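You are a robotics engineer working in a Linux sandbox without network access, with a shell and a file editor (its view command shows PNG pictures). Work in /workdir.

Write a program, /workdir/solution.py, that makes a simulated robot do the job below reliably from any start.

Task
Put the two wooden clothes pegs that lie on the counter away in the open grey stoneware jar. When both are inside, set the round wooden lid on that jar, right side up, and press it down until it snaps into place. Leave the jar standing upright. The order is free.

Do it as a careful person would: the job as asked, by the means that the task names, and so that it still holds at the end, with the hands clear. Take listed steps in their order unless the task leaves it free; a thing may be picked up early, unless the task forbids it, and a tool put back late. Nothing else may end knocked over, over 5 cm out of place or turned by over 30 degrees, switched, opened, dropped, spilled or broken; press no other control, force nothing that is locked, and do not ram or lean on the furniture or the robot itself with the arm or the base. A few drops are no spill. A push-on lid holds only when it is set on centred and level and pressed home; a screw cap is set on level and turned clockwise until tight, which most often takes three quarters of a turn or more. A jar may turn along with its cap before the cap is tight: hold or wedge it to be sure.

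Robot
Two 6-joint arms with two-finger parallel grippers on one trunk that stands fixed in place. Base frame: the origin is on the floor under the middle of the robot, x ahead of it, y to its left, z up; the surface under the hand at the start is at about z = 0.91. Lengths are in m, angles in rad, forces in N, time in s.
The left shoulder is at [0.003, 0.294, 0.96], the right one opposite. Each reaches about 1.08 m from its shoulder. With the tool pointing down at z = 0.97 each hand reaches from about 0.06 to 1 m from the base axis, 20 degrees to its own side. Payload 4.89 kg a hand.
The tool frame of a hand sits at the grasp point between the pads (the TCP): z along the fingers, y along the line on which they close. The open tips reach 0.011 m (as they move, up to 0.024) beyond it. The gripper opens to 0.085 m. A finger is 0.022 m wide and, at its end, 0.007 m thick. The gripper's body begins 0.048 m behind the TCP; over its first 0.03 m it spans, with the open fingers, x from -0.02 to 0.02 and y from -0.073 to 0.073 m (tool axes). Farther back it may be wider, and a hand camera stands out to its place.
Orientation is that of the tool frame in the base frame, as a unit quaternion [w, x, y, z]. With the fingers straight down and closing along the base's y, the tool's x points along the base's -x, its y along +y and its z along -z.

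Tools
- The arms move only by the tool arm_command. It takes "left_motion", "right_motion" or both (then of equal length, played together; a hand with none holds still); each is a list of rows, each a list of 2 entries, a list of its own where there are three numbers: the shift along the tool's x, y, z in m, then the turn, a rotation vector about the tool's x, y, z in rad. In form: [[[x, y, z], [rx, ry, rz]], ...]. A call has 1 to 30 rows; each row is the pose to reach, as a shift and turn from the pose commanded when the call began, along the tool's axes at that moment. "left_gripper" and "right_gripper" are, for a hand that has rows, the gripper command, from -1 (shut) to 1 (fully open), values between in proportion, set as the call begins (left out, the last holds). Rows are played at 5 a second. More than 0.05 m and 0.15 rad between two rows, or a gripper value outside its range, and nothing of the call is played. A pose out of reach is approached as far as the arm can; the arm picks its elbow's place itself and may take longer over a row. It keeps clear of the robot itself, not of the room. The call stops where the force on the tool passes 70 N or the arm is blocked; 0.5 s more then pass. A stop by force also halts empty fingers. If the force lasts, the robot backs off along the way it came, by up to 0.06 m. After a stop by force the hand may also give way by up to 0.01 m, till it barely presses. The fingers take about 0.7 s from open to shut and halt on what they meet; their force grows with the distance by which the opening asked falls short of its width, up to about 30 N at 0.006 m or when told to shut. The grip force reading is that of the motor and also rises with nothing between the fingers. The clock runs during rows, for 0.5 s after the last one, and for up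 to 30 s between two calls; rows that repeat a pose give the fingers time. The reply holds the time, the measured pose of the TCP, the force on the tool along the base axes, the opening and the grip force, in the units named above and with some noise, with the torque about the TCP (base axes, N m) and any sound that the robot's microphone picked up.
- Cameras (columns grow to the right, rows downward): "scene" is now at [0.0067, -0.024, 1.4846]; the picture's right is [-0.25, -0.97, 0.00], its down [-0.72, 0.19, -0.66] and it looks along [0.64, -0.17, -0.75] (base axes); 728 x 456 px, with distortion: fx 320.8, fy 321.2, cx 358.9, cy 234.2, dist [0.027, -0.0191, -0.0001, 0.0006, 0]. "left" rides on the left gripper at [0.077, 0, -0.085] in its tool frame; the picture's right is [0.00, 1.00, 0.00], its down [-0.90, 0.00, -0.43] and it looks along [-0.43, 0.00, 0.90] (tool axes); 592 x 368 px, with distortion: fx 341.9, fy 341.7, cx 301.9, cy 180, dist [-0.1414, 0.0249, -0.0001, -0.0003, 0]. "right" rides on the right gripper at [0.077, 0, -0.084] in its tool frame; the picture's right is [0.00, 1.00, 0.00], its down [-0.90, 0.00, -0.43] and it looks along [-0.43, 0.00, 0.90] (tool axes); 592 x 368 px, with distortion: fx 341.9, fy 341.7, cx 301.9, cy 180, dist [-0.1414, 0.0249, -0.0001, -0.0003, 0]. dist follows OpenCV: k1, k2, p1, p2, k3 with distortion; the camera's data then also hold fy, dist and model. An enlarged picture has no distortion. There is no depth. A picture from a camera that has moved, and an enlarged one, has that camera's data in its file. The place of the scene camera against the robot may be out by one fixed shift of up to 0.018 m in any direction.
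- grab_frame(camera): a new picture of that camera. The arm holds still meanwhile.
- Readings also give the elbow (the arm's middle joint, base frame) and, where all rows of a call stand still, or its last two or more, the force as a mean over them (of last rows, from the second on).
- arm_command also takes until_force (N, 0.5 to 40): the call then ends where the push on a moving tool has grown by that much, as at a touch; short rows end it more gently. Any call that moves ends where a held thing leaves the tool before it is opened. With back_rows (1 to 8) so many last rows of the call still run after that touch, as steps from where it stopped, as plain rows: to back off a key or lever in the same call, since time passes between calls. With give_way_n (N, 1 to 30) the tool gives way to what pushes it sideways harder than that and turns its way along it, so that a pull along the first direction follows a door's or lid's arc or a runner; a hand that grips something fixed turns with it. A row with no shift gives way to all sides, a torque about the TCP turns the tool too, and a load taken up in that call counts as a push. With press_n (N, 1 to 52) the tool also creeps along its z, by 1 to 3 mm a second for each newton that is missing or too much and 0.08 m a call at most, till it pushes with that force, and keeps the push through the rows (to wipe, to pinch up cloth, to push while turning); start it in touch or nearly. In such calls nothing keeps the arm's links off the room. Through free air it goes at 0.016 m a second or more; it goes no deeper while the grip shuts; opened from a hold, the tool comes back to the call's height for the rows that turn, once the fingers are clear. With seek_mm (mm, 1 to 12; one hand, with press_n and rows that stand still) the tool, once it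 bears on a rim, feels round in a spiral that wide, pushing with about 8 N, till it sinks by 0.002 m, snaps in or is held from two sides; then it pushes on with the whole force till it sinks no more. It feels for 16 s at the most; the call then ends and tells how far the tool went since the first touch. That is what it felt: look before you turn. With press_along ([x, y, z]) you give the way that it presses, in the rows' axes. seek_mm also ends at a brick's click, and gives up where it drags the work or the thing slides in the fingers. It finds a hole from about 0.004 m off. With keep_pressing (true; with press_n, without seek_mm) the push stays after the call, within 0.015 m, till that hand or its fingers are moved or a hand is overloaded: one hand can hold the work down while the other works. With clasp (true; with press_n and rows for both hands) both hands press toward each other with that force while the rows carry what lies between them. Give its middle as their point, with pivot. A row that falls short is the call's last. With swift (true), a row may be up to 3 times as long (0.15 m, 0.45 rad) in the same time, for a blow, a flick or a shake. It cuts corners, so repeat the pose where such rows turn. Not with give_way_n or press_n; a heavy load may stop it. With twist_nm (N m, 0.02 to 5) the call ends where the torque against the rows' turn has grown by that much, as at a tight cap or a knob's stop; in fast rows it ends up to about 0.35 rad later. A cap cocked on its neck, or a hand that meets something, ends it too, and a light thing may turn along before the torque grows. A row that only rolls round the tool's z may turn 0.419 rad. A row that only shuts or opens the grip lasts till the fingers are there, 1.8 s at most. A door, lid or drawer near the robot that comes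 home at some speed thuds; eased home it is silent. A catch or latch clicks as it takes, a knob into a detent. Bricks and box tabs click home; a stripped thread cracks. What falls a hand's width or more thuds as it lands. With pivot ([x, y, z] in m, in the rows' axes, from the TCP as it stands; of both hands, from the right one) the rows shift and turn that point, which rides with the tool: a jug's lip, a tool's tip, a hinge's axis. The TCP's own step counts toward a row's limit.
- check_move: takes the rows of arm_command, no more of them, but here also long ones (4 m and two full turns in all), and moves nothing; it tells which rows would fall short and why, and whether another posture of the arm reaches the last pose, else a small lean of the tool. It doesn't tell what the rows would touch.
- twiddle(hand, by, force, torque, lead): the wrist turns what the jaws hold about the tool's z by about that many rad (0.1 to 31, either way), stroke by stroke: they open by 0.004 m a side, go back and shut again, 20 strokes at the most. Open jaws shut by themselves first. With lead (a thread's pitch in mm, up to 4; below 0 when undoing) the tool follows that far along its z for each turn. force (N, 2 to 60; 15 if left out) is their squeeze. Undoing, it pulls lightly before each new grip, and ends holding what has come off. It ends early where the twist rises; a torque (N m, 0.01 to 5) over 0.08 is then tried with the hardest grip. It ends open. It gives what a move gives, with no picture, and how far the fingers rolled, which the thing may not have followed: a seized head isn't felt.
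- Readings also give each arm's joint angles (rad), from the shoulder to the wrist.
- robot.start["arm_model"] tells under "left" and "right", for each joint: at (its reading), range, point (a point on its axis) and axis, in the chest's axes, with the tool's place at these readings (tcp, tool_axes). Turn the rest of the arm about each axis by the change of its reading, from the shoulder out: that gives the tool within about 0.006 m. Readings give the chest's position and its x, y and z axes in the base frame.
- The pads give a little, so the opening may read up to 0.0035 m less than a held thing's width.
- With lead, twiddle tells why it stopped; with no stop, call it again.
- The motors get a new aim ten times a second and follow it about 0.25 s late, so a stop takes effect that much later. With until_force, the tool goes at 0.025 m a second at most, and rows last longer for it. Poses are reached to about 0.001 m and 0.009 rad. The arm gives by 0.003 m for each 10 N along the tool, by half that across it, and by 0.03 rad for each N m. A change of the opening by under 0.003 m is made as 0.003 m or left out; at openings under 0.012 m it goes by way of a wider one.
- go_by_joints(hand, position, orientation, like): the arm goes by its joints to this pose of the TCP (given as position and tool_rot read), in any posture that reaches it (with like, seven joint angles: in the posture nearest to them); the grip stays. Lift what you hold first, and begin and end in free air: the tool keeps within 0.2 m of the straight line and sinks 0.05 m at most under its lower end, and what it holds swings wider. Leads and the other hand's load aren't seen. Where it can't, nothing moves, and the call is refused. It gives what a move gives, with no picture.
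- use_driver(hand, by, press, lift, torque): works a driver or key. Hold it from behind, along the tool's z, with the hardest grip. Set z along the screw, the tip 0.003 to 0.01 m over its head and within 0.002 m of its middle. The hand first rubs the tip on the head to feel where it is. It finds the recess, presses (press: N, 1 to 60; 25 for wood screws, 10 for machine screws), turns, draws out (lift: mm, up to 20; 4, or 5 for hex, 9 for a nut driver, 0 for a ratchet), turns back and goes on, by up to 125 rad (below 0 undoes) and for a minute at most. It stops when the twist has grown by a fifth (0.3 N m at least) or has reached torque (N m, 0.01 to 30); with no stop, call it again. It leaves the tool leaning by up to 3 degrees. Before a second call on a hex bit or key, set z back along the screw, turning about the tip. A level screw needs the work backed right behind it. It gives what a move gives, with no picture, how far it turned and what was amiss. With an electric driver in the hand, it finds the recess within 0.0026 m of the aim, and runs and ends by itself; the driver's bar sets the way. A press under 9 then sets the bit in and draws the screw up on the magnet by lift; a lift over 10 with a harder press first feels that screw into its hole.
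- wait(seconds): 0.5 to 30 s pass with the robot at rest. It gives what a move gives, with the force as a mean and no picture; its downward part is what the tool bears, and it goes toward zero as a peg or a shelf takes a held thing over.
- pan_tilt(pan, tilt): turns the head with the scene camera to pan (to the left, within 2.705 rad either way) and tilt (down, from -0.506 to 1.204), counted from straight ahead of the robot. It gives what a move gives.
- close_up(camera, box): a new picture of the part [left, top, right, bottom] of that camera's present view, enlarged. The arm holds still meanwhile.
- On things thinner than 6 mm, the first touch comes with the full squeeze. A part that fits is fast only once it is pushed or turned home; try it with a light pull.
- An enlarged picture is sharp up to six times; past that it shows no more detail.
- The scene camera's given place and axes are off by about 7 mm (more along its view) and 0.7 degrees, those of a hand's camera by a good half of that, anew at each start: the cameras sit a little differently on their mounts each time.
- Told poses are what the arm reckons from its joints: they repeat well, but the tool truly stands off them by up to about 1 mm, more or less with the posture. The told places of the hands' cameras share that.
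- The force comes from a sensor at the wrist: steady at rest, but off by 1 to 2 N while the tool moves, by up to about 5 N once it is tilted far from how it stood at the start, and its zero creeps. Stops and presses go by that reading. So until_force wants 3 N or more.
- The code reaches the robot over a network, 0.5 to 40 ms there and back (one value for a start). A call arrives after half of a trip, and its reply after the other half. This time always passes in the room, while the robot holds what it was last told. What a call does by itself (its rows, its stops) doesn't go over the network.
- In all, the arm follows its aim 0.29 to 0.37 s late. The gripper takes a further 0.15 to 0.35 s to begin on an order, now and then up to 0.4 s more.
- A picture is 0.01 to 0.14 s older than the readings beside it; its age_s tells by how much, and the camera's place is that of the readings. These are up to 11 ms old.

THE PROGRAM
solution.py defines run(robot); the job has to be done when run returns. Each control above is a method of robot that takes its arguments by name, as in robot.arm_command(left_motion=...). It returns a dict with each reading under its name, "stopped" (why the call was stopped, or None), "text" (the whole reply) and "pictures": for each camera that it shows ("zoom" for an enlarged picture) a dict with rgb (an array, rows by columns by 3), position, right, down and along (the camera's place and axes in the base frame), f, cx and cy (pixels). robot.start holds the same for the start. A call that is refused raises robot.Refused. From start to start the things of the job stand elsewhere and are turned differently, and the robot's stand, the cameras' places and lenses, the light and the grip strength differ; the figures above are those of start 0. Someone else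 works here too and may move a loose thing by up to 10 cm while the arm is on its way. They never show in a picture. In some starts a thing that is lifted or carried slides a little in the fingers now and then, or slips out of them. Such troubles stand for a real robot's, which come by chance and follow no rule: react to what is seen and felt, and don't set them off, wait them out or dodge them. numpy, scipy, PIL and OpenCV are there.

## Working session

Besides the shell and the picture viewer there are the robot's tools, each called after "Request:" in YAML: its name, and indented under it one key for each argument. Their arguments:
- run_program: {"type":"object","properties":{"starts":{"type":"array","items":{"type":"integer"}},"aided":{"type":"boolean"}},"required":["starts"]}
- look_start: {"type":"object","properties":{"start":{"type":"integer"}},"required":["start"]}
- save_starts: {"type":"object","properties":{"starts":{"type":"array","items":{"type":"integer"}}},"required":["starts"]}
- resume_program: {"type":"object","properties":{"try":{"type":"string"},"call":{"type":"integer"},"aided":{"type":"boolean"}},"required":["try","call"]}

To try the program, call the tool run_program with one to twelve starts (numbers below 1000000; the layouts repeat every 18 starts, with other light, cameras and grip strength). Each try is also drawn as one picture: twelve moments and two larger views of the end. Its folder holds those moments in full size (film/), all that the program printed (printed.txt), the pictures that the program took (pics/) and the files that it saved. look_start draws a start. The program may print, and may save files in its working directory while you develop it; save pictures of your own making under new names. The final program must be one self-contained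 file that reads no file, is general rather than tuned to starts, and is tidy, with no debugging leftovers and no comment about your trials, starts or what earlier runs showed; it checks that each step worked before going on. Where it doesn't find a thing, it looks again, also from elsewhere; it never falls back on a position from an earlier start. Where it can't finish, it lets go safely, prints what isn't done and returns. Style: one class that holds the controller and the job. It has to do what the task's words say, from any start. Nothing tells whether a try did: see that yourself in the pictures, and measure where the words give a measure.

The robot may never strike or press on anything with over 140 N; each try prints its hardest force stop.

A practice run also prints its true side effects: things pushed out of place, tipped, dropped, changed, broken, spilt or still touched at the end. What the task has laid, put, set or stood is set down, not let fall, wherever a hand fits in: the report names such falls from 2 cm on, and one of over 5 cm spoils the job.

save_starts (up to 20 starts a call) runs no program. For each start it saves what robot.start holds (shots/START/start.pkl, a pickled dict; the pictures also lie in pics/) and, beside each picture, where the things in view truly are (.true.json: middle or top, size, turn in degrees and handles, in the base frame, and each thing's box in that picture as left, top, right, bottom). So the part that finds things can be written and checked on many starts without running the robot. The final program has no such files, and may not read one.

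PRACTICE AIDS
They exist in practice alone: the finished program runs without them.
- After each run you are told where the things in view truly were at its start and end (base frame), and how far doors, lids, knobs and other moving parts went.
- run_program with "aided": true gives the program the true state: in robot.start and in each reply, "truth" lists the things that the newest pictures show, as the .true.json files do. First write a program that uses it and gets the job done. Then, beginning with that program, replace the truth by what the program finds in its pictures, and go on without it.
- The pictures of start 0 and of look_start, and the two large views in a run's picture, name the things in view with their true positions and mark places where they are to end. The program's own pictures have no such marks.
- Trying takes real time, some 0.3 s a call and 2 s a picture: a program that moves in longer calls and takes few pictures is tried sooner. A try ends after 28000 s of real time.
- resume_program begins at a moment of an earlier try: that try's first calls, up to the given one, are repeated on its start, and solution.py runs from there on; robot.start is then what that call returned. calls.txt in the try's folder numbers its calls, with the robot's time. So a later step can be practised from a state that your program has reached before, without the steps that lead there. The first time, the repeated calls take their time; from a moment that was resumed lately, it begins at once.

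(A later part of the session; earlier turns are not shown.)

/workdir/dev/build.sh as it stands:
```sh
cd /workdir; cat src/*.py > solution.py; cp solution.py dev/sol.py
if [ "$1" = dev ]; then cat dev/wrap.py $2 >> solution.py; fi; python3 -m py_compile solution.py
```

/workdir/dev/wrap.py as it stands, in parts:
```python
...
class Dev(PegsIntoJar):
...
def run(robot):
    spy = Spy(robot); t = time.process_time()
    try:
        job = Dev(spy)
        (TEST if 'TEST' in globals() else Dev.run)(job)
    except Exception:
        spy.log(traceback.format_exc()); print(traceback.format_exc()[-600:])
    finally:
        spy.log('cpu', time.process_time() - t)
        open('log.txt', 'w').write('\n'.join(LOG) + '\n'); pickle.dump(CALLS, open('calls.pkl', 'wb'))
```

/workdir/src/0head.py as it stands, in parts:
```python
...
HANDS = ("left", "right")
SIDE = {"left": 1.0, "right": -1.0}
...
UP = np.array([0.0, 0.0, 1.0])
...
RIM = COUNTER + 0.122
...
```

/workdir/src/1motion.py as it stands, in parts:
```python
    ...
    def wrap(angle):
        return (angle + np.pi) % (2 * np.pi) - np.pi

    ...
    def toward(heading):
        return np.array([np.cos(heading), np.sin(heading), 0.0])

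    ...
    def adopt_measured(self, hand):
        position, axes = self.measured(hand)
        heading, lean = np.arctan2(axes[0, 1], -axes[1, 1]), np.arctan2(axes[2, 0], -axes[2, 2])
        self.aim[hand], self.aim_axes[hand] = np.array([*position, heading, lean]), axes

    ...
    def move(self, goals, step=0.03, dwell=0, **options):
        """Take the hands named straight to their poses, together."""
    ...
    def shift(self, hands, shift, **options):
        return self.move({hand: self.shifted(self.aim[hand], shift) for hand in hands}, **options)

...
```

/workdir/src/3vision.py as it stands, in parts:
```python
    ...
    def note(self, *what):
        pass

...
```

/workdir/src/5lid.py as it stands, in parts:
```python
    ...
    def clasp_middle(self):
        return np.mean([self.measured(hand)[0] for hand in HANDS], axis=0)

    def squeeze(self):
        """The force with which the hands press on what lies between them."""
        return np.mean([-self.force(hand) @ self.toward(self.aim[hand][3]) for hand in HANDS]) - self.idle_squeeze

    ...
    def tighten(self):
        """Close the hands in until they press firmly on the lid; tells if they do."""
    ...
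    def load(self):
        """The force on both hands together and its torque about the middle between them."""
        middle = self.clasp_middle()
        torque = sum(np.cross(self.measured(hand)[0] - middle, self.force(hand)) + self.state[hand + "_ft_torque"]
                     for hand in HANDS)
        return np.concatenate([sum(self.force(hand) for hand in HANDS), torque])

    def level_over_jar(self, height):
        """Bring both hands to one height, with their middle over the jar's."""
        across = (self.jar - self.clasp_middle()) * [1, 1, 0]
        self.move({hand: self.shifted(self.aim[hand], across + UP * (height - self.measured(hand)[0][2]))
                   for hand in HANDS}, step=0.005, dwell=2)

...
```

```bash
cd /workdir && python3 -c "
import pickle,numpy as np
np.set_printoptions(precision=4,suppress=True,linewidth=200)
C=pickle.load(open('runs/011_start0/calls.pkl','rb'))
for n,r in C:
    if 182<=n<=210:
        print(n,r['left_position'],r['right_position'],r['left_wrist_force'],r['right_wrist_force'],r['left_ft_torque'],r['right_ft_torque'])
print(C[-1][1].keys())
for n,r in C:
    if n in(200,201): print([t for t in r.get('truth',[]) if t['name'] in('lid','stoneware jar')]); print(r['stopped'])
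"; ls runs/011_start0 | head -30; cat dev/e7.py
```

```text
182 [0.5107, 0.2693, 0.9311] [0.5107, 0.1337, 0.9309] [0.6, 1.4, 0.4] [0.3, 1.1, -0.6] [-0.09, 0.07, -0.06] [-0.06, 0.03, 0.04]
183 [0.5105, 0.2573, 0.9308] [0.5109, 0.145, 0.931] [0.4, 2.0, 0.3] [1.1, 1.2, -1.2] [-0.18, 0.07, -0.05] [-0.04, 0.11, 0.09]
184 [0.5104, 0.2552, 0.9308] [0.5109, 0.1475, 0.9309] [1.1, 2.3, 0.4] [0.7, 1.2, -0.8] [-0.23, 0.13, -0.11] [-0.06, 0.07, 0.07]
185 [0.5108, 0.2533, 0.931] [0.5108, 0.1494, 0.9311] [1.1, 1.9, 0.6] [0.4, 0.3, -1.0] [-0.13, 0.12, -0.11] [0.03, 0.07, 0.08]
186 [0.5111, 0.2529, 0.931] [0.5108, 0.1497, 0.931] [-0.1, 4.8, 0.5] [0.9, -2.6, -0.9] [-0.11, 0.07, -0.13] [0.03, 0.01, -0.02]
187 [0.5106, 0.2525, 0.9312] [0.5109, 0.1502, 0.9312] [0.9, 11.7, 0.4] [0.2, -9.0, -0.6] [-0.15, 0.08, -0.05] [0.0, 0.03, 0.05]
188 [0.5104, 0.2523, 0.9317] [0.5109, 0.1503, 0.9313] [2.0, 14.1, 0.3] [-0.8, -11.0, -0.4] [-0.14, 0.1, -0.05] [0.01, 0.02, 0.09]
189 [0.5105, 0.2525, 0.9413] [0.5108, 0.1507, 0.9407] [1.3, 13.0, -0.7] [-0.8, -9.9, -1.7] [-0.25, 0.04, 0.0] [0.01, 0.03, 0.05]
190 [0.5111, 0.2526, 0.9415] [0.5114, 0.1506, 0.9409] [1.7, 16.6, -0.2] [-0.4, -12.6, -1.0] [-0.24, 0.05, -0.01] [-0.13, 0.1, 0.13]
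191 [0.511, 0.2516, 1.0062] [0.5112, 0.1501, 1.0052] [1.3, 15.8, 0.1] [0.0, -12.8, -1.8] [-0.14, 0.06, -0.02] [-0.09, 0.09, 0.09]
192 [0.5111, 0.2525, 1.07] [0.5115, 0.151, 1.0693] [2.9, 16.2, 0.5] [-1.6, -12.8, -2.1] [-0.13, 0.1, 0.03] [-0.11, 0.06, 0.16]
193 [0.5139, 0.1818, 1.0693] [0.5141, 0.0801, 1.0698] [2.0, 16.7, -0.4] [-0.4, -13.0, -1.3] [-0.14, 0.24, -0.08] [-0.14, -0.03, 0.08]
194 [0.5163, 0.1115, 1.0695] [0.5163, 0.0099, 1.0704] [1.3, 16.0, -0.2] [0.2, -12.5, -0.1] [-0.13, 0.25, -0.1] [-0.11, -0.07, 0.07]
195 [0.5186, 0.041, 1.0691] [0.5186, -0.0605, 1.0704] [1.3, 15.0, 0.0] [0.5, -11.2, -1.3] [-0.18, 0.31, -0.08] [-0.09, -0.08, 0.09]
198 [0.5686, 0.041, 1.0693] [0.5687, -0.0607, 1.0701] [1.0, 15.4, -0.1] [-0.1, -11.7, -0.2] [-0.11, 0.2, -0.03] [-0.18, -0.09, 0.07]
199 [0.6192, 0.0407, 1.069] [0.6195, -0.0604, 1.07] [1.6, 14.5, -0.9] [-0.5, -11.3, -0.5] [-0.15, 0.14, -0.02] [-0.12, -0.01, 0.12]
200 [0.6191, 0.0414, 1.0575] [0.6188, -0.0601, 1.0576] [-0.2, 13.6, 0.6] [0.8, -11.3, -0.8] [-0.05, 0.13, -0.08] [-0.06, -0.06, 0.03]
201 [0.6189, 0.0421, 1.0528] [0.619, -0.0607, 1.0527] [0.9, 4.2, 0.5] [0.7, -0.6, -0.5] [-0.12, 0.13, -0.1] [-0.12, 0.08, 0.08]
202 [0.619, 0.0421, 1.0528] [0.6191, -0.0604, 1.0527] [0.0, 8.7, 0.4] [0.0, -5.2, -1.1] [-0.1, 0.21, -0.12] [-0.09, -0.05, 0.09]
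203 [0.6191, 0.0417, 1.053] [0.6191, -0.0604, 1.0526] [-0.9, 14.4, 0.9] [1.2, -9.4, -1.0] [-0.08, 0.18, -0.21] [-0.15, 0.04, 0.11]
204 [0.6207, 0.0423, 1.0568] [0.6206, -0.0596, 1.0576] [-0.3, 13.9, -0.4] [1.4, -11.4, -2.4] [-0.16, 0.06, -0.16] [0.03, 0.07, 0.1]
205 [0.6208, 0.0433, 1.0529] [0.6209, -0.0594, 1.0527] [0.7, 4.1, 0.5] [0.3, -0.6, -1.0] [-0.16, 0.08, -0.08] [-0.07, 0.02, 0.06]
206 [0.6211, 0.0432, 1.0529] [0.6212, -0.0594, 1.0528] [0.7, 9.2, 0.2] [0.2, -5.7, -0.8] [-0.13, 0.1, -0.1] [-0.14, -0.01, 0.03]
207 [0.6209, 0.0428, 1.053] [0.6212, -0.0593, 1.0528] [1.4, 13.4, -0.1] [-0.2, -10.1, -0.9] [-0.16, 0.12, -0.07] [-0.12, 0.02, 0.06]
208 [0.6201, 0.0443, 1.0572] [0.6205, -0.0575, 1.0581] [1.1, 13.3, -0.4] [-0.4, -10.0, -1.4] [-0.15, 0.0, -0.04] [-0.01, 0.05, 0.03]
209 [0.62, 0.0446, 1.0531] [0.6202, -0.0582, 1.0526] [0.8, 4.0, 0.3] [1.1, -0.1, -0.3] [-0.15, 0.09, -0.09] [-0.18, 0.13, 0.09]
210 [0.6203, 0.0445, 1.0532] [0.6205, -0.0581, 1.0527] [1.0, 9.1, -0.1] [1.0, -5.8, -0.9] [-0.16, 0.12, -0.13] [-0.13, 0.11, 0.08]
dict_keys(['stopped', 'clock', 'left_position', 'left_tool_rot', 'left_wrist_force', 'left_ft_torque', 'left_grip_width', 'left_finger_force', 'left_joint angles', 'left_elbow', 'right_position', 'right_tool_rot', 'right_wrist_force', 'right_ft_torque', 'right_grip_width', 'right_finger_force', 'right_joint angles', 'right_elbow', "right joints allow a turn about the tool's z of", 'chest position', 'chest axes', 'head pan, tilt', 'truth', 'pictures'])
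[{'name': 'stoneware jar', 'centre': [0.618, -0.01, 0.971], 'size': [0.111, 0.111, 0.122], 'yaw': 55.0, 'tilt': 0, 'foot_top_z': [0.91, 1.032]}, {'name': 'lid', 'centre': [0.619, -0.009, 1.051], 'size': [0.115, 0.115, 0.027], 'yaw': -90.0, 'tilt': 0, 'foot_top_z': [1.036, 1.065]}]
None
[{'name': 'stoneware jar', 'centre': [0.618, -0.01, 0.971], 'size': [0.111, 0.111, 0.122], 'yaw': 55.0, 'tilt': 0, 'foot_top_z': [0.91, 1.032]}, {'name': 'lid', 'centre': [0.619, -0.009, 1.046], 'size': [0.115, 0.115, 0.027], 'yaw': -90.0, 'tilt': 0, 'foot_top_z': [1.031, 1.06]}]
stopped in row 8 (right hand): the force on the tool changed by as much as was asked; the commanded pose now lies on the row's line, as far along as the tool got
calls.pkl
calls.txt
film
film.png
log.txt
p006_scene.pkl
p010_right.pkl
p015_right.pkl
p019_right.pkl
p022_scene.pkl
p026_right.pkl
p031_scene.pkl
p033_right.pkl
p036_right.pkl
p047_scene.pkl
p051_right.pkl
p055_scene.pkl
p057_right.pkl
p060_right.pkl
p067_right.pkl
p077_right.pkl
p080_scene.pkl
p084_right.pkl
p089_scene.pkl
p091_right.pkl
p094_right.pkl
p100_scene.pkl
p104_right.pkl
p109_scene.pkl
p111_right.pkl
def tool(az,tilt):
    return rz(az)@rv([0,-tilt,0])@rz(np.pi)@DOWN
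def run(robot):
    b=B(robot)
    for h,p,R in (('right',[0.45,-0.2,1.0],tool(2.0,0.8)),('right',[0.1,0.0,1.2],DOWN),('right',[0.36,0.13,1.27],DOWN),('right',[0.45,-0.2,1.0],tool(0.3,0.8))):
        t=time.time();rep=robot.check_move(**{h+'_motion':b.rows(h,p,R,6)});print({k:v for k,v in rep.items() if k!='truth'})
    b.move({'left':([0.3,0.6,1.25],DOWN),'right':([0.3,-0.6,1.25],DOWN)})
    b.note(robot.pan_tilt(pan=0,tilt=0.85));print(b.last['left_joint angles'],b.last['right_joint angles'])
    b.look('scene','s')
```

```bash
cd /workdir && grep -n "clasp" dev/e*.py | cut -c1-200; python3 - <<'E'
import re
s=open('dev/wrap.py').read()
if 'def resumed' not in s:
    s=s.replace("def run(robot):\n    spy","""def resumed(spy):
    job = Dev.__new__(Dev)
    job.robot, job.state, job.heard, job.aim, job.aim_axes = spy, spy.start, [], {}, {}
    for h in HANDS: job.adopt_measured(h)
    return job
def run(robot):
    spy""").replace("job = Dev(spy)","job = Dev(spy) if 'arm_model' in spy.start and 'left' in spy.start.get('pictures', {}) else resumed(spy)")
    open('dev/wrap.py','w').write(s)
E
cat > dev/x1.py <<'E'

def TEST(job):
    print([k for k in job.state if not k.startswith(('left','right'))], list(job.state.get('pictures',{})))
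    import os; print(os.path.exists('/workdir/shots/0/start.pkl'))
    job.idle_squeeze = 0.0
    job.robot.grab_frame(camera='scene')
    job.shift(HANDS, 0.0, dwell=3)
    free = job.load()
    def show(t):
        tr = {t['name']: t for t in job.robot.truth}
        print(t, job.clasp_middle(), 'load', np.round(job.load() - free, 2), 'sq %.1f' % job.squeeze(), [(tr[n]['centre'], tr[n]['tilt']) for n in ('lid', 'stoneware jar') if n in tr])
    show('free')
    job.shift(HANDS, -UP * 0.003, dwell=3); show('3')
    for k in range(14):
        job.shift(HANDS, -UP * 0.0007, dwell=3); show(k)
        if (job.load() - free)[2] > 18: break
E
sh dev/build.sh dev dev/x1.py
```

```text
dev/e3.py:54:    rep=b.note(robot.arm_command(left_motion=Z,right_motion=Z,clasp=True,press_n=8));print(rep['text'])
```

Request:
resume_program:
  try: "011_start0"
  call: 200
  aided: true

```text
start 0: the program ran to its end; ended at 271 s after 17 calls; force stops 0; side effects: stoneware jar/cap is still touched; picture: runs/012_start0/film.png
truly, at the start (base frame, m): clothes peg middle [0.465, 0.02, 0.915], turned -70.0 degrees; clothes peg middle [0.424, -0.381, 0.915], turned 47.0 degrees; stoneware jar middle [0.618, -0.01, 0.971], turned 55.0 degrees; lid middle [0.51, 0.2, 0.924], turned -90.0 degrees; clothes peg leg middle [0.473, 0.018, 0.915], turned to -0.0 degrees (shut 0.0, open 16.0)
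truly, at the end (base frame, m): clothes peg middle [0.619, -0.022, 0.919], turned -49.0 degrees; stoneware jar middle [0.618, -0.01, 0.971], turned 56.0 degrees; lid middle [0.619, -0.009, 1.044], turned -90.0 degrees; clothes peg leg middle [0.631, -0.003, 0.926], turned to -0.0 degrees (shut 0.0, open 16.0); clothes peg leg middle [0.628, -0.021, 0.919], turned to -0.0 degrees (shut 0.0, open 16.0); mesh lid middle [0.75, -0.05, 0.919], turned -90.0 degrees; radish seed pouch middle [0.82, 0.164, 0.973]; teaspoon middle [0.82, 0.05, 0.917], turned 38.0 degrees; radish seed dish middle [0.73, -0.29, 0.933], turned -90.0 degrees; measuring cup middle [0.88, -0.185, 0.936], turned 10.0 degrees; rag middle [0.718, 0.282, 0.915], its own corners [[0.575, 0.359, 0.911], [0.674, 0.145, 0.911], [0.825, 0.189, 0.924], [0.636, 0.331, 0.914]], 61% lying open; pea seed pouch middle [0.97, 0.066, 0.973]; mason jar middle [0.95, 0.194, 0.996], turned -88.0 degrees; seed cupboard drawer middle [0.528, -0.364, 0.78], slid to 0.0 (shut 0.0, open 0.475); lentil dish middle [0.88, -0.37, 0.933], turned -90.0 degrees; kitchen scale middle [0.7, -0.46, 0.919], turned -86.0 degrees
truly, parts that move: clothes peg leg turns from 0 (shut) to 16 (open) degrees: -0 at the start, -0 to -0 on the way, -0 at the end; kitchen scale tare button slides from 0 (shut) to 2 (open) mm: -0 at the start, -0 to -0 on the way, -0 at the end; clothes peg leg turns from 0 (shut) to 16 (open) degrees: -0 at the start, -0 to -0 on the way, -0 at the end; clothes peg leg turns from 0 (shut) to 16 (open) degrees: -0 at the start, -0 to -0 on the way, -0 at the end; seed cupboard drawer slides from 0 (shut) to 475 (open) mm: 0 at the start, 0 to 0 on the way, 0 at the end; clothes peg leg turns from 0 (shut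) to 16 (open) degrees: -0 at the start, -0 to -0 on the way, -0 at the end; clothes peg leg turns from 0 (shut) to 16 (open) degrees: -0 at the start, -0 to -0 on the way, -0 at the end; clothes peg leg turns from 0 (shut) to 16 (open) degrees: -0 at the start, -0 to -0 on the way, -0 at the end
['stopped', 'text', 'clock', 'chest position', 'chest axes', 'head pan, tilt', 'truth', 'pictures', 'arm_model'] []
True
free [ 0.6192 -0.0092  1.057 ] load [0. 0. 0. 0. 0. 0.] sq 13.1 [([0.619, -0.009, 1.05], 0), ([0.618, -0.01, 0.971], 0)]
3 [ 0.619  -0.0092  1.0545] load [ 0.7  -1.1   0.6   0.13  0.12  0.  ] sq 12.7 [([0.619, -0.009, 1.047], 1), ([0.618, -0.01, 0.971], 0)]
0 [ 0.6189 -0.0092  1.0539] load [-0.3  -1.2   0.9   0.22 -0.    0.01] sq 12.6 [([0.619, -0.009, 1.047], 1), ([0.618, -0.01, 0.971], 0)]
1 [ 0.619  -0.0093  1.053 ] load [-0.   -0.2   0.3   0.07  0.05 -0.01] sq 12.3 [([0.619, -0.009, 1.046], 1), ([0.618, -0.01, 0.971], 0)]
2 [ 0.619  -0.0089  1.0527] load [ 0.7  -0.1   1.   -0.06  0.13  0.05] sq 13.4 [([0.619, -0.009, 1.046], 1), ([0.618, -0.01, 0.971], 0)]
3 [ 0.6192 -0.0091  1.0525] load [-1.3   1.2   4.2   0.09  0.02  0.07] sq 12.2 [([0.619, -0.009, 1.046], 1), ([0.618, -0.01, 0.971], 0)]
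4 [ 0.6191 -0.0091  1.0522] load [ 1.6  -0.5   5.   -0.04 -0.12  0.09] sq 11.8 [([0.619, -0.009, 1.045], 1), ([0.618, -0.01, 0.971], 0)]
5 [ 0.6191 -0.0091  1.0522] load [-0.4   0.8   7.8   0.15 -0.05  0.12] sq 12.6 [([0.619, -0.009, 1.045], 1), ([0.618, -0.01, 0.971], 0)]
6 [ 0.619  -0.0092  1.0517] load [-1.1  -0.2  11.7   0.2  -0.21 -0.02] sq 11.5 [([0.619, -0.009, 1.045], 1), ([0.618, -0.01, 0.971], 0)]
7 [ 0.619  -0.0092  1.0514] load [-2.   -2.4  12.2   0.14 -0.14 -0.1 ] sq 12.9 [([0.619, -0.009, 1.045], 2), ([0.618, -0.01, 0.971], 0)]
8 [ 0.6191 -0.0093  1.0512] load [-4.3  -0.7  13.3   0.21 -0.15  0.05] sq 13.5 [([0.619, -0.009, 1.045], 2), ([0.618, -0.01, 0.971], 0)]
9 [ 0.619  -0.0094  1.0506] load [-3.   -2.3  13.8   0.23 -0.21 -0.08] sq 12.9 [([0.619, -0.009, 1.045], 2), ([0.618, -0.01, 0.971], 0)]
10 [ 0.619  -0.0093  1.05  ] load [-3.1  -1.6  14.7   0.31 -0.13  0.05] sq 14.5 [([0.619, -0.009, 1.044], 3), ([0.618, -0.01, 0.971], 0)]
11 [ 0.619  -0.0093  1.0498] load [-5.   -1.2  14.3   0.3  -0.16  0.05] sq 13.7 [([0.619, -0.009, 1.044], 3), ([0.618, -0.01, 0.971], 0)]
12 [ 0.6188 -0.0093  1.0488] load [-3.7  -2.3  15.5   0.2  -0.2   0.07] sq 14.6 [([0.619, -0.009, 1.044], 4), ([0.618, -0.01, 0.971], 0)]
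13 [ 0.619  -0.0094  1.0485] load [-5.3  -0.9  15.9   0.27 -0.19  0.01] sq 13.9 [([0.619, -0.009, 1.044], 4), ([0.618, -0.01, 0.971], 0)]
```

```bash
cd /workdir && cat > dev/x1.py <<'E'

def TEST(job):
    job.idle_squeeze = 0.0
    job.robot.grab_frame(camera='scene')
    job.shift(HANDS, 0.0, dwell=3)
    free = job.load()
    def show(t):
        tr = {t['name']: t for t in job.robot.truth}
        job.note(t, job.clasp_middle(), 'load', np.round(job.load() - free, 2), 'sq %.1f' % job.squeeze(), [(tr[n]['centre'], tr[n]['tilt']) for n in ('lid', 'stoneware jar') if n in tr])
    show('free')
    job.shift(HANDS, np.array([-0.0012, -0.0008, 0]), dwell=3); show('centred')
    job.shift(HANDS, -UP * 0.003, dwell=3); show('3')
    for k in range(6):
        job.shift(HANDS, -UP * 0.001, dwell=3); show(k)
    for d in ([1,0,0],[-1,0,0],[0,1,0],[0,-1,0]):
        d = np.array(d) * 0.0005
        for k in range(5):
            job.shift(HANDS, d, dwell=3); show(str(d * (k + 1)))
        job.shift(HANDS, -5 * d, dwell=3); show('back')
    for k in range(9):
        job.shift(HANDS, -UP * 0.001, dwell=3); show(k)
E
sh dev/build.sh dev dev/x1.py
```

```text
(no output)
```

Request:
resume_program:
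  try: "011_start0"
  call: 200
  aided: true

```text
start 0: the program ran to its end; ended at 309 s after 43 calls; force stops 0; side effects: stoneware jar/cap is still touched; picture: runs/013_start0/film.png
truly, at the start (base frame, m): clothes peg middle [0.465, 0.02, 0.915], turned -70.0 degrees; clothes peg middle [0.424, -0.381, 0.915], turned 47.0 degrees; stoneware jar middle [0.618, -0.01, 0.971], turned 55.0 degrees; lid middle [0.51, 0.2, 0.924], turned -90.0 degrees; clothes peg leg middle [0.473, 0.018, 0.915], turned to -0.0 degrees (shut 0.0, open 16.0)
truly, at the end (base frame, m): stoneware jar middle [0.618, -0.01, 0.971], turned 57.0 degrees; lid middle [0.618, -0.01, 1.036], turned -90.0 degrees; mesh lid middle [0.75, -0.05, 0.919], turned -90.0 degrees; radish seed pouch middle [0.82, 0.164, 0.973]; teaspoon middle [0.82, 0.05, 0.917], turned 38.0 degrees; radish seed dish middle [0.73, -0.29, 0.933], turned -90.0 degrees; measuring cup middle [0.88, -0.185, 0.936], turned 10.0 degrees; rag middle [0.718, 0.282, 0.915], its own corners [[0.575, 0.359, 0.911], [0.674, 0.145, 0.911], [0.825, 0.189, 0.924], [0.636, 0.331, 0.914]], 61% lying open; pea seed pouch middle [0.97, 0.066, 0.973]; mason jar middle [0.95, 0.194, 0.996], turned -88.0 degrees; seed cupboard drawer middle [0.528, -0.364, 0.78], slid to 0.0 (shut 0.0, open 0.475); lentil dish middle [0.88, -0.37, 0.933], turned -90.0 degrees; kitchen scale middle [0.7, -0.46, 0.919], turned -86.0 degrees
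truly, parts that move: clothes peg leg turns from 0 (shut) to 16 (open) degrees: -0 at the start, -0 to -0 on the way, -0 at the end; seed cupboard drawer slides from 0 (shut) to 475 (open) mm: 0 at the start, 0 to 0 on the way, 0 at the end
```

```bash
cd /workdir && cut -c12-190 runs/$(ls runs | tail -1)/log.txt
```

```text
# free [ 0.6192 -0.0092  1.057 ] load [0. 0. 0. 0. 0. 0.] sq 13.4 [([0.619, -0.009, 1.05], 0), ([0.618, -0.01, 0.971], 0)]
# centred [ 0.6179 -0.01    1.0574] load [ 0.3  -0.6  -0.1   0.1   0.06 -0.06] sq 12.6 [([0.618, -0.01, 1.05], 0), ([0.618, -0.01, 0.971], 0)]
# 3 [ 0.618  -0.0101  1.0547] load [ 0.2  -0.1   0.2   0.05  0.09  0.16] sq 12.3 [([0.618, -0.01, 1.048], 0), ([0.618, -0.01, 0.971], 0)]
# 0 [ 0.6178 -0.0102  1.0539] load [ 0.5  -0.3  -0.5   0.11  0.08  0.11] sq 11.8 [([0.618, -0.01, 1.047], 0), ([0.618, -0.01, 0.971], 0)]
# 1 [ 0.6179 -0.0103  1.0526] load [ 0.2   0.1  -0.2   0.03  0.07  0.04] sq 12.7 [([0.618, -0.01, 1.045], 0), ([0.618, -0.01, 0.971], 0)]
# 2 [ 0.6177 -0.0099  1.0517] load [ 0.6  -1.1   0.4   0.16  0.13  0.03] sq 13.6 [([0.618, -0.01, 1.045], 0), ([0.618, -0.01, 0.971], 0)]
# 3 [ 0.6178 -0.0103  1.0514] load [ 0.1  -0.2   0.5   0.04  0.08 -0.03] sq 12.1 [([0.618, -0.01, 1.044], 0), ([0.618, -0.01, 0.971], 0)]
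# 4 [ 0.6176 -0.0103  1.0497] load [ 0.4  -0.1  -0.4   0.03  0.09 -0.05] sq 12.0 [([0.618, -0.01, 1.043], 0), ([0.618, -0.01, 0.971], 0)]
 # 5 [ 0.6178 -0.0101  1.0488] load [1.   0.2  0.6  0.09 0.13 0.07] sq 12.3 [([0.618, -0.01, 1.042], 0), ([0.618, -0.01, 0.971], 0)]
 # [0.0005 0.     0.    ] [ 0.6181 -0.0104  1.0486] load [ 0.8  -0.1   0.2   0.11  0.11  0.06] sq 12.5 [([0.618, -0.01, 1.042], 0), ([0.618, -0.01, 0.971], 0)]
 # [0.001 0.    0.   ] [ 0.6185 -0.0101  1.0488] load [-2.3  -0.4   1.    0.1   0.11 -0.04] sq 12.5 [([0.619, -0.01, 1.042], 0), ([0.618, -0.01, 0.971], 0)]
 # [0.0015 0.     0.    ] [ 0.6185 -0.0101  1.0488] load [-1.7  -0.3   0.7   0.1   0.14  0.04] sq 12.5 [([0.619, -0.01, 1.042], 0), ([0.618, -0.01, 0.971], 0)]
 # [0.002 0.    0.   ] [ 0.6193 -0.0102  1.0484] load [-3.8  -1.1   1.3   0.21  0.02  0.06] sq 12.8 [([0.619, -0.01, 1.042], 1), ([0.619, -0.01, 0.971], 0)]
 # [0.0025 0.     0.    ] [ 0.6196 -0.01    1.0484] load [-3.3  -0.6   0.6   0.1   0.08  0.03] sq 11.9 [([0.62, -0.01, 1.041], 1), ([0.619, -0.01, 0.971], 0)]
 # back [ 0.6179 -0.0102  1.0485] load [ 0.9  -0.5   0.3   0.08  0.07 -0.06] sq 12.7 [([0.618, -0.01, 1.042], 0), ([0.619, -0.01, 0.971], 0)]
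 # [-0.0005  0.      0.    ] [ 0.6179 -0.0101  1.0486] load [ 2.   -1.2   1.    0.21  0.06 -0.02] sq 12.3 [([0.618, -0.01, 1.042], 0), ([0.619, -0.01, 0.971], 0)]
 # [-0.001  0.     0.   ] [ 0.6179 -0.0102  1.0484] load [ 2.8  -0.9   0.6   0.14  0.09 -0.03] sq 12.0 [([0.618, -0.01, 1.041], 0), ([0.619, -0.01, 0.971], 0)]
 # [-0.0015  0.      0.    ] [ 0.6171 -0.0099  1.0486] load [ 4.   -1.3   1.3   0.09  0.07  0.07] sq 11.7 [([0.617, -0.01, 1.041], 0), ([0.618, -0.01, 0.971], 0)]
 # [-0.002  0.     0.   ] [ 0.6171 -0.0101  1.0486] load [3.8  0.2  0.   0.13 0.04 0.06] sq 13.3 [([0.617, -0.01, 1.042], 0), ([0.618, -0.01, 0.971], 0)]
 # [-0.0025  0.      0.    ] [ 0.6159 -0.0101  1.0486] load [4.6  0.3  1.5  0.06 0.16 0.15] sq 12.8 [([0.616, -0.01, 1.042], 0), ([0.617, -0.01, 0.971], 0)]
 # back [ 0.6177 -0.0101  1.0485] load [-1.   -0.3   0.7   0.16  0.02  0.05] sq 12.9 [([0.618, -0.01, 1.041], 1), ([0.617, -0.01, 0.971], 0)]
 # [0.     0.0005 0.    ] [ 0.6177 -0.0101  1.0484] load [-0.6  -0.4   0.9   0.14  0.07  0.05] sq 12.6 [([0.618, -0.01, 1.041], 1), ([0.617, -0.01, 0.971], 0)]
 # [0.    0.001 0.   ] [ 0.6177 -0.0097  1.0485] load [-1.1  -2.5   1.1   0.18  0.12  0.11] sq 11.4 [([0.618, -0.01, 1.041], 0), ([0.617, -0.01, 0.971], 0)]
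 # [0.     0.0015 0.    ] [ 0.6176 -0.0093  1.0487] load [-0.2  -3.    1.4   0.22  0.12  0.02] sq 12.7 [([0.618, -0.009, 1.042], 0), ([0.617, -0.01, 0.971], 0)]
 # [0.    0.002 0.   ] [ 0.6175 -0.0089  1.0486] load [ 0.1  -4.4   0.    0.11  0.05  0.07] sq 12.4 [([0.618, -0.009, 1.041], 0), ([0.617, -0.01, 0.971], 0)]
 # [0.     0.0025 0.    ] [ 0.6177 -0.0082  1.0484] load [-0.3  -4.3  -0.4   0.16  0.07  0.09] sq 13.5 [([0.618, -0.008, 1.041], 0), ([0.618, -0.009, 0.971], 0)]
 # back [ 0.6179 -0.01    1.0488] load [ 0.   -0.6  -1.3   0.19  0.06  0.07] sq 12.7 [([0.618, -0.01, 1.042], 1), ([0.618, -0.009, 0.971], 0)]
 # [ 0.     -0.0005  0.    ] [ 0.618  -0.01    1.0488] load [-0.9   0.9  -0.7   0.24  0.17  0.05] sq 12.3 [([0.618, -0.01, 1.042], 1), ([0.618, -0.009, 0.971], 0)]
 # [ 0.    -0.001  0.   ] [ 0.6178 -0.0109  1.0487] load [0.1  2.8  0.7  0.15 0.07 0.03] sq 11.9 [([0.618, -0.011, 1.042], 1), ([0.618, -0.01, 0.971], 0)]
 # [ 0.     -0.0015  0.    ] [ 0.6178 -0.0109  1.0486] load [-0.2   2.3   0.3   0.18  0.05  0.07] sq 11.8 [([0.618, -0.011, 1.042], 1), ([0.618, -0.01, 0.971], 0)]
 # [ 0.    -0.002  0.   ] [ 0.6179 -0.0115  1.0488] load [-0.1   3.4  -1.1   0.1   0.04  0.1 ] sq 12.0 [([0.618, -0.011, 1.042], 1), ([0.618, -0.01, 0.971], 1)]
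 # [ 0.     -0.0025  0.    ] [ 0.6179 -0.0125  1.0488] load [-0.2   3.1  -0.5   0.15  0.01  0.11] sq 12.1 [([0.618, -0.012, 1.042], 1), ([0.618, -0.011, 0.972], 1)]
 # back [ 0.6179 -0.0103  1.0488] load [-0.3  -0.8   0.2   0.09 -0.02  0.13] sq 11.4 [([0.618, -0.01, 1.042], 1), ([0.618, -0.01, 0.971], 0)]
 # 0 [ 0.6176 -0.0104  1.0478] load [ 0.3  -0.7   0.    0.03  0.07  0.06] sq 11.4 [([0.618, -0.01, 1.041], 1), ([0.618, -0.01, 0.971], 0)]
 # 1 [ 0.6177 -0.0104  1.0465] load [0.7  0.   0.   0.14 0.14 0.15] sq 11.4 [([0.618, -0.01, 1.04], 1), ([0.618, -0.01, 0.971], 0)]
 # 2 [ 0.6178 -0.0103  1.0457] load [ 0.4   0.4  -0.    0.13  0.12  0.07] sq 10.9 [([0.618, -0.01, 1.039], 1), ([0.618, -0.01, 0.971], 0)]
 # 3 [ 0.6178 -0.0103  1.0447] load [-0.1   0.    0.1   0.06  0.05  0.08] sq 11.5 [([0.618, -0.01, 1.038], 1), ([0.618, -0.01, 0.971], 0)]
 # 4 [ 0.6179 -0.0103  1.0444] load [ 0.    0.2   2.6  -0.04  0.17  0.08] sq 11.4 [([0.618, -0.01, 1.037], 0), ([0.618, -0.01, 0.971], 0)]
 # 5 [ 0.6179 -0.0103  1.0442] load [-0.    0.3   5.2  -0.02  0.23  0.05] sq 11.4 [([0.618, -0.01, 1.037], 0), ([0.618, -0.01, 0.971], 0)]
 # 6 [ 0.6179 -0.0103  1.044 ] load [-0.5  -0.1   9.3  -0.05  0.19  0.08] sq 11.2 [([0.618, -0.01, 1.037], 0), ([0.618, -0.01, 0.971], 0)]
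 # 7 [ 0.6178 -0.0102  1.0438] load [ 0.2   0.4  13.1  -0.06  0.18  0.04] sq 11.0 [([0.618, -0.01, 1.037], 0), ([0.618, -0.01, 0.971], 0)]
  !  snap 0.0864 0.0860
 # 8 [ 0.6178 -0.01    1.0425] load [-3.    3.5  12.2  -0.11  0.2   0.18] sq 11.5 [([0.618, -0.01, 1.036], 0), ([0.618, -0.01, 0.971], 0)]
pu 0.2780
```

```bash
cd /workdir
cat > dev/x1.py <<'E'

def TEST(job):
    job.idle_squeeze = 0.0
    job.lid = np.array([0.618, -0.01, 1.06])
    job.robot.grab_frame(camera='scene')
    job.shift(HANDS, 0.0, dwell=3)
    free = job.load()
    def tru(n): return [t for t in job.robot.truth if t['name'] == n][0]
    def show(t):
        job.note(t, job.clasp_middle(), np.round(job.load() - free, 1), 'sq %.0f' % job.squeeze(), *[(tru(n)['centre'], tru(n)['tilt']) for n in ('lid', 'stoneware jar')])
    z0 = 1.0535 + 0.003
    d = job.toward(job.aim['left'][3]); a = np.cross(UP, d)
    for err in ((1.2, 0.8), (3, 0), (-3, -3), (2, 3), (5, 0), (0, -5)):
        job.jar = np.array(tru('stoneware jar')['centre']) + [err[0] / 1000, err[1] / 1000, 0]
        job.level_over_jar(z0); job.tighten()
        base = {h: job.aim[h].copy() for h in HANDS}
        pivot = np.array([*job.clasp_middle()[:2], RIM + 0.003]) + 0.05 * d
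        def at(tilt, along, down):
            R = Rotation.from_rotvec(a * tilt).as_matrix()
            return {h: np.array([*(pivot + R @ (p[:3] - pivot) + along * d - down * UP), p[3], p[4] - SIDE[h] * tilt]) for h, p in base.items()}
        T = np.radians(7)
        job.note('ERR', err)
        for st in ((T, -0.008, 0), (T, -0.008, 0.007), (T, -0.002, 0.007), (T, 0.004, 0.007), (T / 2, 0.004, 0.007), (0, 0.004, 0.007), (0, 0.002, 0.010)):
            job.move(at(*st), step=0.0015, dwell=2); show(np.round(st, 3))
            if (job.load() - free)[2] > 12: break
        job.move(at(0, 0.002, 0), step=0.002, dwell=1); show('up')
E
sh dev/build.sh dev dev/x1.py
```

```text
(no output)
```

Request:
resume_program:
  try: "011_start0"
  call: 200
  aided: true

```text
start 0: the program ran to its end; ended at 357 s after 56 calls; force stops 0; side effects: stoneware jar/cap is still touched; picture: runs/014_start0/film.png
truly, at the start (base frame, m): clothes peg middle [0.465, 0.02, 0.915], turned -70.0 degrees; clothes peg middle [0.424, -0.381, 0.915], turned 47.0 degrees; stoneware jar middle [0.618, -0.01, 0.971], turned 55.0 degrees; lid middle [0.51, 0.2, 0.924], turned -90.0 degrees; clothes peg leg middle [0.473, 0.018, 0.915], turned to -0.0 degrees (shut 0.0, open 16.0)
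truly, at the end (base frame, m): stoneware jar middle [0.627, -0.031, 0.971], turned 45.0 degrees; lid middle [0.627, -0.03, 1.049], turned -90.0 degrees; mesh lid middle [0.75, -0.05, 0.919], turned -90.0 degrees; teaspoon middle [0.82, 0.05, 0.917], turned 38.0 degrees; radish seed pouch middle [0.82, 0.164, 0.973]; radish seed dish middle [0.73, -0.29, 0.933], turned -90.0 degrees; measuring cup middle [0.88, -0.185, 0.936], turned 10.0 degrees; rag middle [0.718, 0.282, 0.915], its own corners [[0.575, 0.359, 0.911], [0.674, 0.145, 0.911], [0.825, 0.189, 0.924], [0.636, 0.331, 0.914]], 61% lying open; pea seed pouch middle [0.97, 0.066, 0.973]; mason jar middle [0.95, 0.194, 0.996], turned -88.0 degrees; lentil dish middle [0.88, -0.37, 0.933], turned -90.0 degrees; seed cupboard drawer middle [0.528, -0.364, 0.78], slid to 0.0 (shut 0.0, open 0.475); kitchen scale middle [0.7, -0.46, 0.919], turned -86.0 degrees
truly, parts that move: clothes peg leg turns from 0 (shut) to 16 (open) degrees: -0 at the start, -0 to -0 on the way, -0 at the end; seed cupboard drawer slides from 0 (shut) to 475 (open) mm: 0 at the start, 0 to 0 on the way, 0 at the end
```

```bash
cd /workdir && cut -d'#' -f2 runs/$(ls runs | tail -1)/log.txt | tr -s ' ' | cut -c1-170
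```

```text
 ERR (1.2, 0.8)
 [ 0.122 -0.008 0. ] [ 0.619 -0.0042 1.0631] [ 0.5 -1.1 -0.6 0.1 0.1 0. ] sq 13 ([0.619, -0.003, 1.056], 8) ([0.618, -0.01, 0.971], 0)
 [ 0.122 -0.008 0.007] [ 0.6191 -0.0043 1.0558] [ 0.1 -0.4 0.2 0.2 0.1 0. ] sq 13 ([0.619, -0.003, 1.049], 9) ([0.618, -0.01, 0.971], 0)
 [ 0.122 -0.002 0.007] [ 0.6187 -0.0105 1.0557] [-0.1 -0.5 -0.6 0.1 0. 0.1] sq 12 ([0.619, -0.01, 1.049], 9) ([0.618, -0.01, 0.971], 0)
 [0.122 0.004 0.007] [ 0.6188 -0.0156 1.0564] [-0.5 3.6 1.6 0. 0. 0.1] sq 13 ([0.619, -0.015, 1.049], 9) ([0.619, -0.011, 0.972], 1)
 [0.061 0.004 0.007] [ 0.6189 -0.014 1.0532] [0.2 3. 0.6 0.1 0.1 0.1] sq 12 ([0.619, -0.013, 1.046], 5) ([0.619, -0.011, 0.972], 1)
 [0. 0.004 0.007] [ 0.6189 -0.013 1.0505] [-0.1 2.8 -0.2 0.3 0. 0.1] sq 13 ([0.619, -0.013, 1.043], 1) ([0.619, -0.012, 0.971], 0)
 [0. 0.002 0.01 ] [ 0.6189 -0.0118 1.0477] [-1.3 -2.5 0.5 0.1 0. 0. ] sq 13 ([0.619, -0.012, 1.041], 1) ([0.619, -0.012, 0.971], 0)
 up [ 0.6187 -0.0111 1.0572] [ 0.2 -0.5 -0.8 0. 0.1 -0.1] sq 14 ([0.619, -0.011, 1.05], 1) ([0.619, -0.012, 0.971], 0)
 ERR (3, 0)
 [ 0.122 -0.008 0. ] [ 0.6224 -0.0076 1.0627] [ 0.4 -0.3 -0.4 0.1 0.1 -0.1] sq 12 ([0.623, -0.006, 1.056], 8) ([0.619, -0.012, 0.971], 0)
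 [ 0.122 -0.008 0.007] [ 0.6219 -0.0073 1.0554] [-0.1 -0.1 0.2 0. 0. 0.2] sq 12 ([0.622, -0.006, 1.048], 8) ([0.619, -0.012, 0.971], 0)
 [ 0.122 -0.002 0.007] [ 0.622 -0.0128 1.0555] [-1.5 2.3 1.1 -0. 0. -0. ] sq 12 ([0.622, -0.012, 1.049], 8) ([0.62, -0.012, 0.971], 0)
 [0.122 0.004 0.007] [ 0.622 -0.0183 1.0556] [-0.3 3.4 0.3 0.1 0.1 0. ] sq 12 ([0.622, -0.017, 1.049], 8) ([0.622, -0.014, 0.972], 1)
 [0.061 0.004 0.007] [ 0.6222 -0.0178 1.0522] [ 0.4 0.2 -1.1 0.2 0.1 0.1] sq 12 ([0.622, -0.017, 1.045], 4) ([0.623, -0.016, 0.971], 0)
 [0. 0.004 0.007] [ 0.6223 -0.0164 1.0491] [ 0.7 0. -0.1 0.2 0.1 0. ] sq 12 ([0.622, -0.016, 1.042], 0) ([0.623, -0.016, 0.971], 0)
 [0. 0.002 0.01 ] [ 0.6225 -0.0154 1.0467] [-0.7 -4.4 2.1 0.2 -0. 0.1] sq 13 ([0.623, -0.015, 1.04], 0) ([0.623, -0.016, 0.971], 0)
 up [ 0.6224 -0.0143 1.0565] [-0.1 -0.9 -1.3 0.2 0. -0. ] sq 13 ([0.623, -0.014, 1.049], 0) ([0.623, -0.015, 0.971], 0)
 ERR (-3, -3)
 [ 0.122 -0.008 0. ] [ 0.6198 -0.0133 1.0625] [-0.4 0.2 -0.5 0. -0. 0.1] sq 12 ([0.62, -0.012, 1.056], 9) ([0.623, -0.015, 0.971], 0)
 [ 0.122 -0.008 0.007] [ 0.6197 -0.0134 1.0556] [ 0.3 -0.8 -0.2 0.2 0.1 0.1] sq 12 ([0.62, -0.012, 1.049], 9) ([0.623, -0.015, 0.971], 0)
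 [ 0.122 -0.002 0.007] [ 0.62 -0.0188 1.0555] [ 2.4 2.2 1.1 -0.1 0.2 -0.1] sq 11 ([0.62, -0.018, 1.049], 9) ([0.621, -0.016, 0.971], 0)
 [0.122 0.004 0.007] [ 0.6199 -0.0249 1.0556] [ 0. 3.6 1.5 -0. 0.1 0.2] sq 11 ([0.62, -0.024, 1.049], 9) ([0.62, -0.019, 0.973], 2)
 [0.061 0.004 0.007] [ 0.62 -0.0234 1.0528] [ 0.4 -0.6 -0.3 0.2 0.1 -0. ] sq 13 ([0.62, -0.023, 1.046], 5) ([0.62, -0.022, 0.971], 0)
 [0. 0.004 0.007] [ 0.62 -0.0218 1.0494] [-0.1 -0.3 -0.5 0. 0. 0.1] sq 13 ([0.62, -0.022, 1.042], 0) ([0.62, -0.022, 0.971], 0)
 [0. 0.002 0.01 ] [ 0.6201 -0.021 1.0469] [-0.3 -3.7 1.9 0. 0. 0.2] sq 13 ([0.62, -0.021, 1.04], 0) ([0.62, -0.021, 0.971], 0)
 up [ 0.6198 -0.0205 1.0564] [ 0.4 -0.2 -1.2 0.1 0.1 0.1] sq 13 ([0.62, -0.02, 1.049], 0) ([0.62, -0.021, 0.971], 0)
 ERR (2, 3)
 [ 0.122 -0.008 0. ] [ 0.6219 -0.0128 1.0623] [ 0.3 -0.8 0.2 0. 0.1 0.1] sq 11 ([0.622, -0.012, 1.055], 8) ([0.62, -0.021, 0.971], 0)
 [ 0.122 -0.008 0.007] [ 0.622 -0.013 1.0557] [-0.4 -0.9 -0.2 0.1 0. -0. ] sq 12 ([0.622, -0.012, 1.049], 8) ([0.62, -0.021, 0.971], 0)
 [ 0.122 -0.002 0.007] [ 0.6219 -0.0184 1.0552] [-0.7 0.1 -0.5 0. 0. 0. ] sq 11 ([0.622, -0.017, 1.048], 8) ([0.62, -0.021, 0.971], 0)
 [0.122 0.004 0.007] [ 0.6219 -0.0246 1.0556] [-0.7 3.3 -0.6 0.2 0.1 0.1] sq 12 ([0.622, -0.023, 1.049], 9) ([0.622, -0.021, 0.971], 0)
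 [0.061 0.004 0.007] [ 0.6219 -0.023 1.0526] [-0.5 1.1 0.8 0.1 0. 0.1] sq 12 ([0.622, -0.023, 1.046], 4) ([0.622, -0.021, 0.971], 0)
 [0. 0.004 0.007] [ 0.6222 -0.0216 1.0496] [-1.6 -1.7 0.3 0.4 -0. 0. ] sq 13 ([0.622, -0.022, 1.043], 0) ([0.622, -0.021, 0.971], 0)
 [0. 0.002 0.01 ] [ 0.6221 -0.0202 1.0471] [-0.2 -4.1 2.2 0.1 0.1 0.1] sq 13 ([0.622, -0.02, 1.04], 0) ([0.622, -0.021, 0.971], 0)
 up [ 0.6221 -0.0196 1.0564] [ 0.2 -1.1 -0.8 0.2 0. 0. ] sq 13 ([0.622, -0.02, 1.049], 0) ([0.622, -0.02, 0.971], 0)
 ERR (5, 0)
 [ 0.122 -0.008 0. ] [ 0.6268 -0.0152 1.062 ] [-0.4 0. -1.3 0. -0. 0. ] sq 11 ([0.627, -0.014, 1.055], 8) ([0.622, -0.02, 0.971], 0)
 [ 0.122 -0.008 0.007] [ 0.6269 -0.0152 1.0554] [ 0.2 -0.3 0.3 0.1 0.1 0.3] sq 11 ([0.627, -0.014, 1.049], 8) ([0.622, -0.02, 0.971], 0)
 [ 0.122 -0.002 0.007] [ 0.6269 -0.0204 1.0552] [-1.9 2.6 0.3 0. -0. 0.1] sq 11 ([0.627, -0.019, 1.048], 8) ([0.624, -0.02, 0.971], 0)
 [0.122 0.004 0.007] [ 0.627 -0.0263 1.0557] [-0.4 3.6 0.8 0.1 0. 0. ] sq 10 ([0.627, -0.025, 1.049], 9) ([0.627, -0.022, 0.972], 1)
 [0.061 0.004 0.007] [ 0.627 -0.0253 1.0525] [ 0.3 3. 1.7 -0.1 0.1 0.1] sq 12 ([0.627, -0.025, 1.045], 5) ([0.627, -0.023, 0.971], 0)
 [0. 0.004 0.007] [ 0.6269 -0.0241 1.0495] [ 0.6 0.3 -0.3 0.1 0.1 0. ] sq 12 ([0.627, -0.024, 1.043], 1) ([0.627, -0.023, 0.971], 0)
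 [0. 0.002 0.01 ] [ 0.627 -0.0225 1.0469] [ 0. -1.4 0.6 -0. 0. -0. ] sq 13 ([0.627, -0.022, 1.04], 1) ([0.627, -0.023, 0.971], 0)
 up [ 0.627 -0.022 1.0564] [-0.5 -0.1 -0.4 0.1 -0. 0.1] sq 13 ([0.627, -0.022, 1.049], 0) ([0.627, -0.023, 0.971], 0)
 ERR (0, -5)
 [ 0.122 -0.008 0. ] [ 0.6271 -0.0232 1.0625] [-0.3 -0.6 -0.9 -0.1 0. 0.1] sq 11 ([0.627, -0.022, 1.056], 9) ([0.627, -0.023, 0.971], 0)
 [ 0.122 -0.008 0.007] [ 0.6271 -0.0231 1.0557] [ 0.6 -0.3 -0.9 0.2 0.1 0.1] sq 12 ([0.627, -0.022, 1.049], 9) ([0.627, -0.023, 0.971], 0)
 [ 0.122 -0.002 0.007] [ 0.627 -0.0286 1.0558] [-0.6 3.5 -0.1 0.2 -0. 0. ] sq 11 ([0.627, -0.028, 1.049], 10) ([0.627, -0.024, 0.972], 1)
 [0.122 0.004 0.007] [ 0.6268 -0.0344 1.0558] [ 0. 3.4 -0.1 0.1 0.1 0.1] sq 12 ([0.627, -0.033, 1.049], 9) ([0.627, -0.027, 0.974], 3)
 [0.061 0.004 0.007] [ 0.6268 -0.0338 1.0528] [-0.3 0.1 -0.7 0.1 0. 0. ] sq 11 ([0.627, -0.033, 1.046], 5) ([0.627, -0.032, 0.971], 0)
 [0. 0.004 0.007] [ 0.6269 -0.0324 1.0495] [-0.3 -0.1 -0.4 0.1 0. 0.1] sq 12 ([0.627, -0.032, 1.042], 1) ([0.627, -0.032, 0.971], 0)
 [0. 0.002 0.01 ] [ 0.627 -0.0313 1.0471] [ 0.2 -3.4 1.9 0. 0.1 0.2] sq 12 ([0.627, -0.031, 1.04], 1) ([0.627, -0.032, 0.971], 0)
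 up [ 0.627 -0.0301 1.0566] [ 0.1 -0.8 -0.7 0.1 0.1 0. ] sq 12 ([0.627, -0.03, 1.049], 1) ([0.627, -0.031, 0.971], 0)
[56 357s] cpu 0.2817
```

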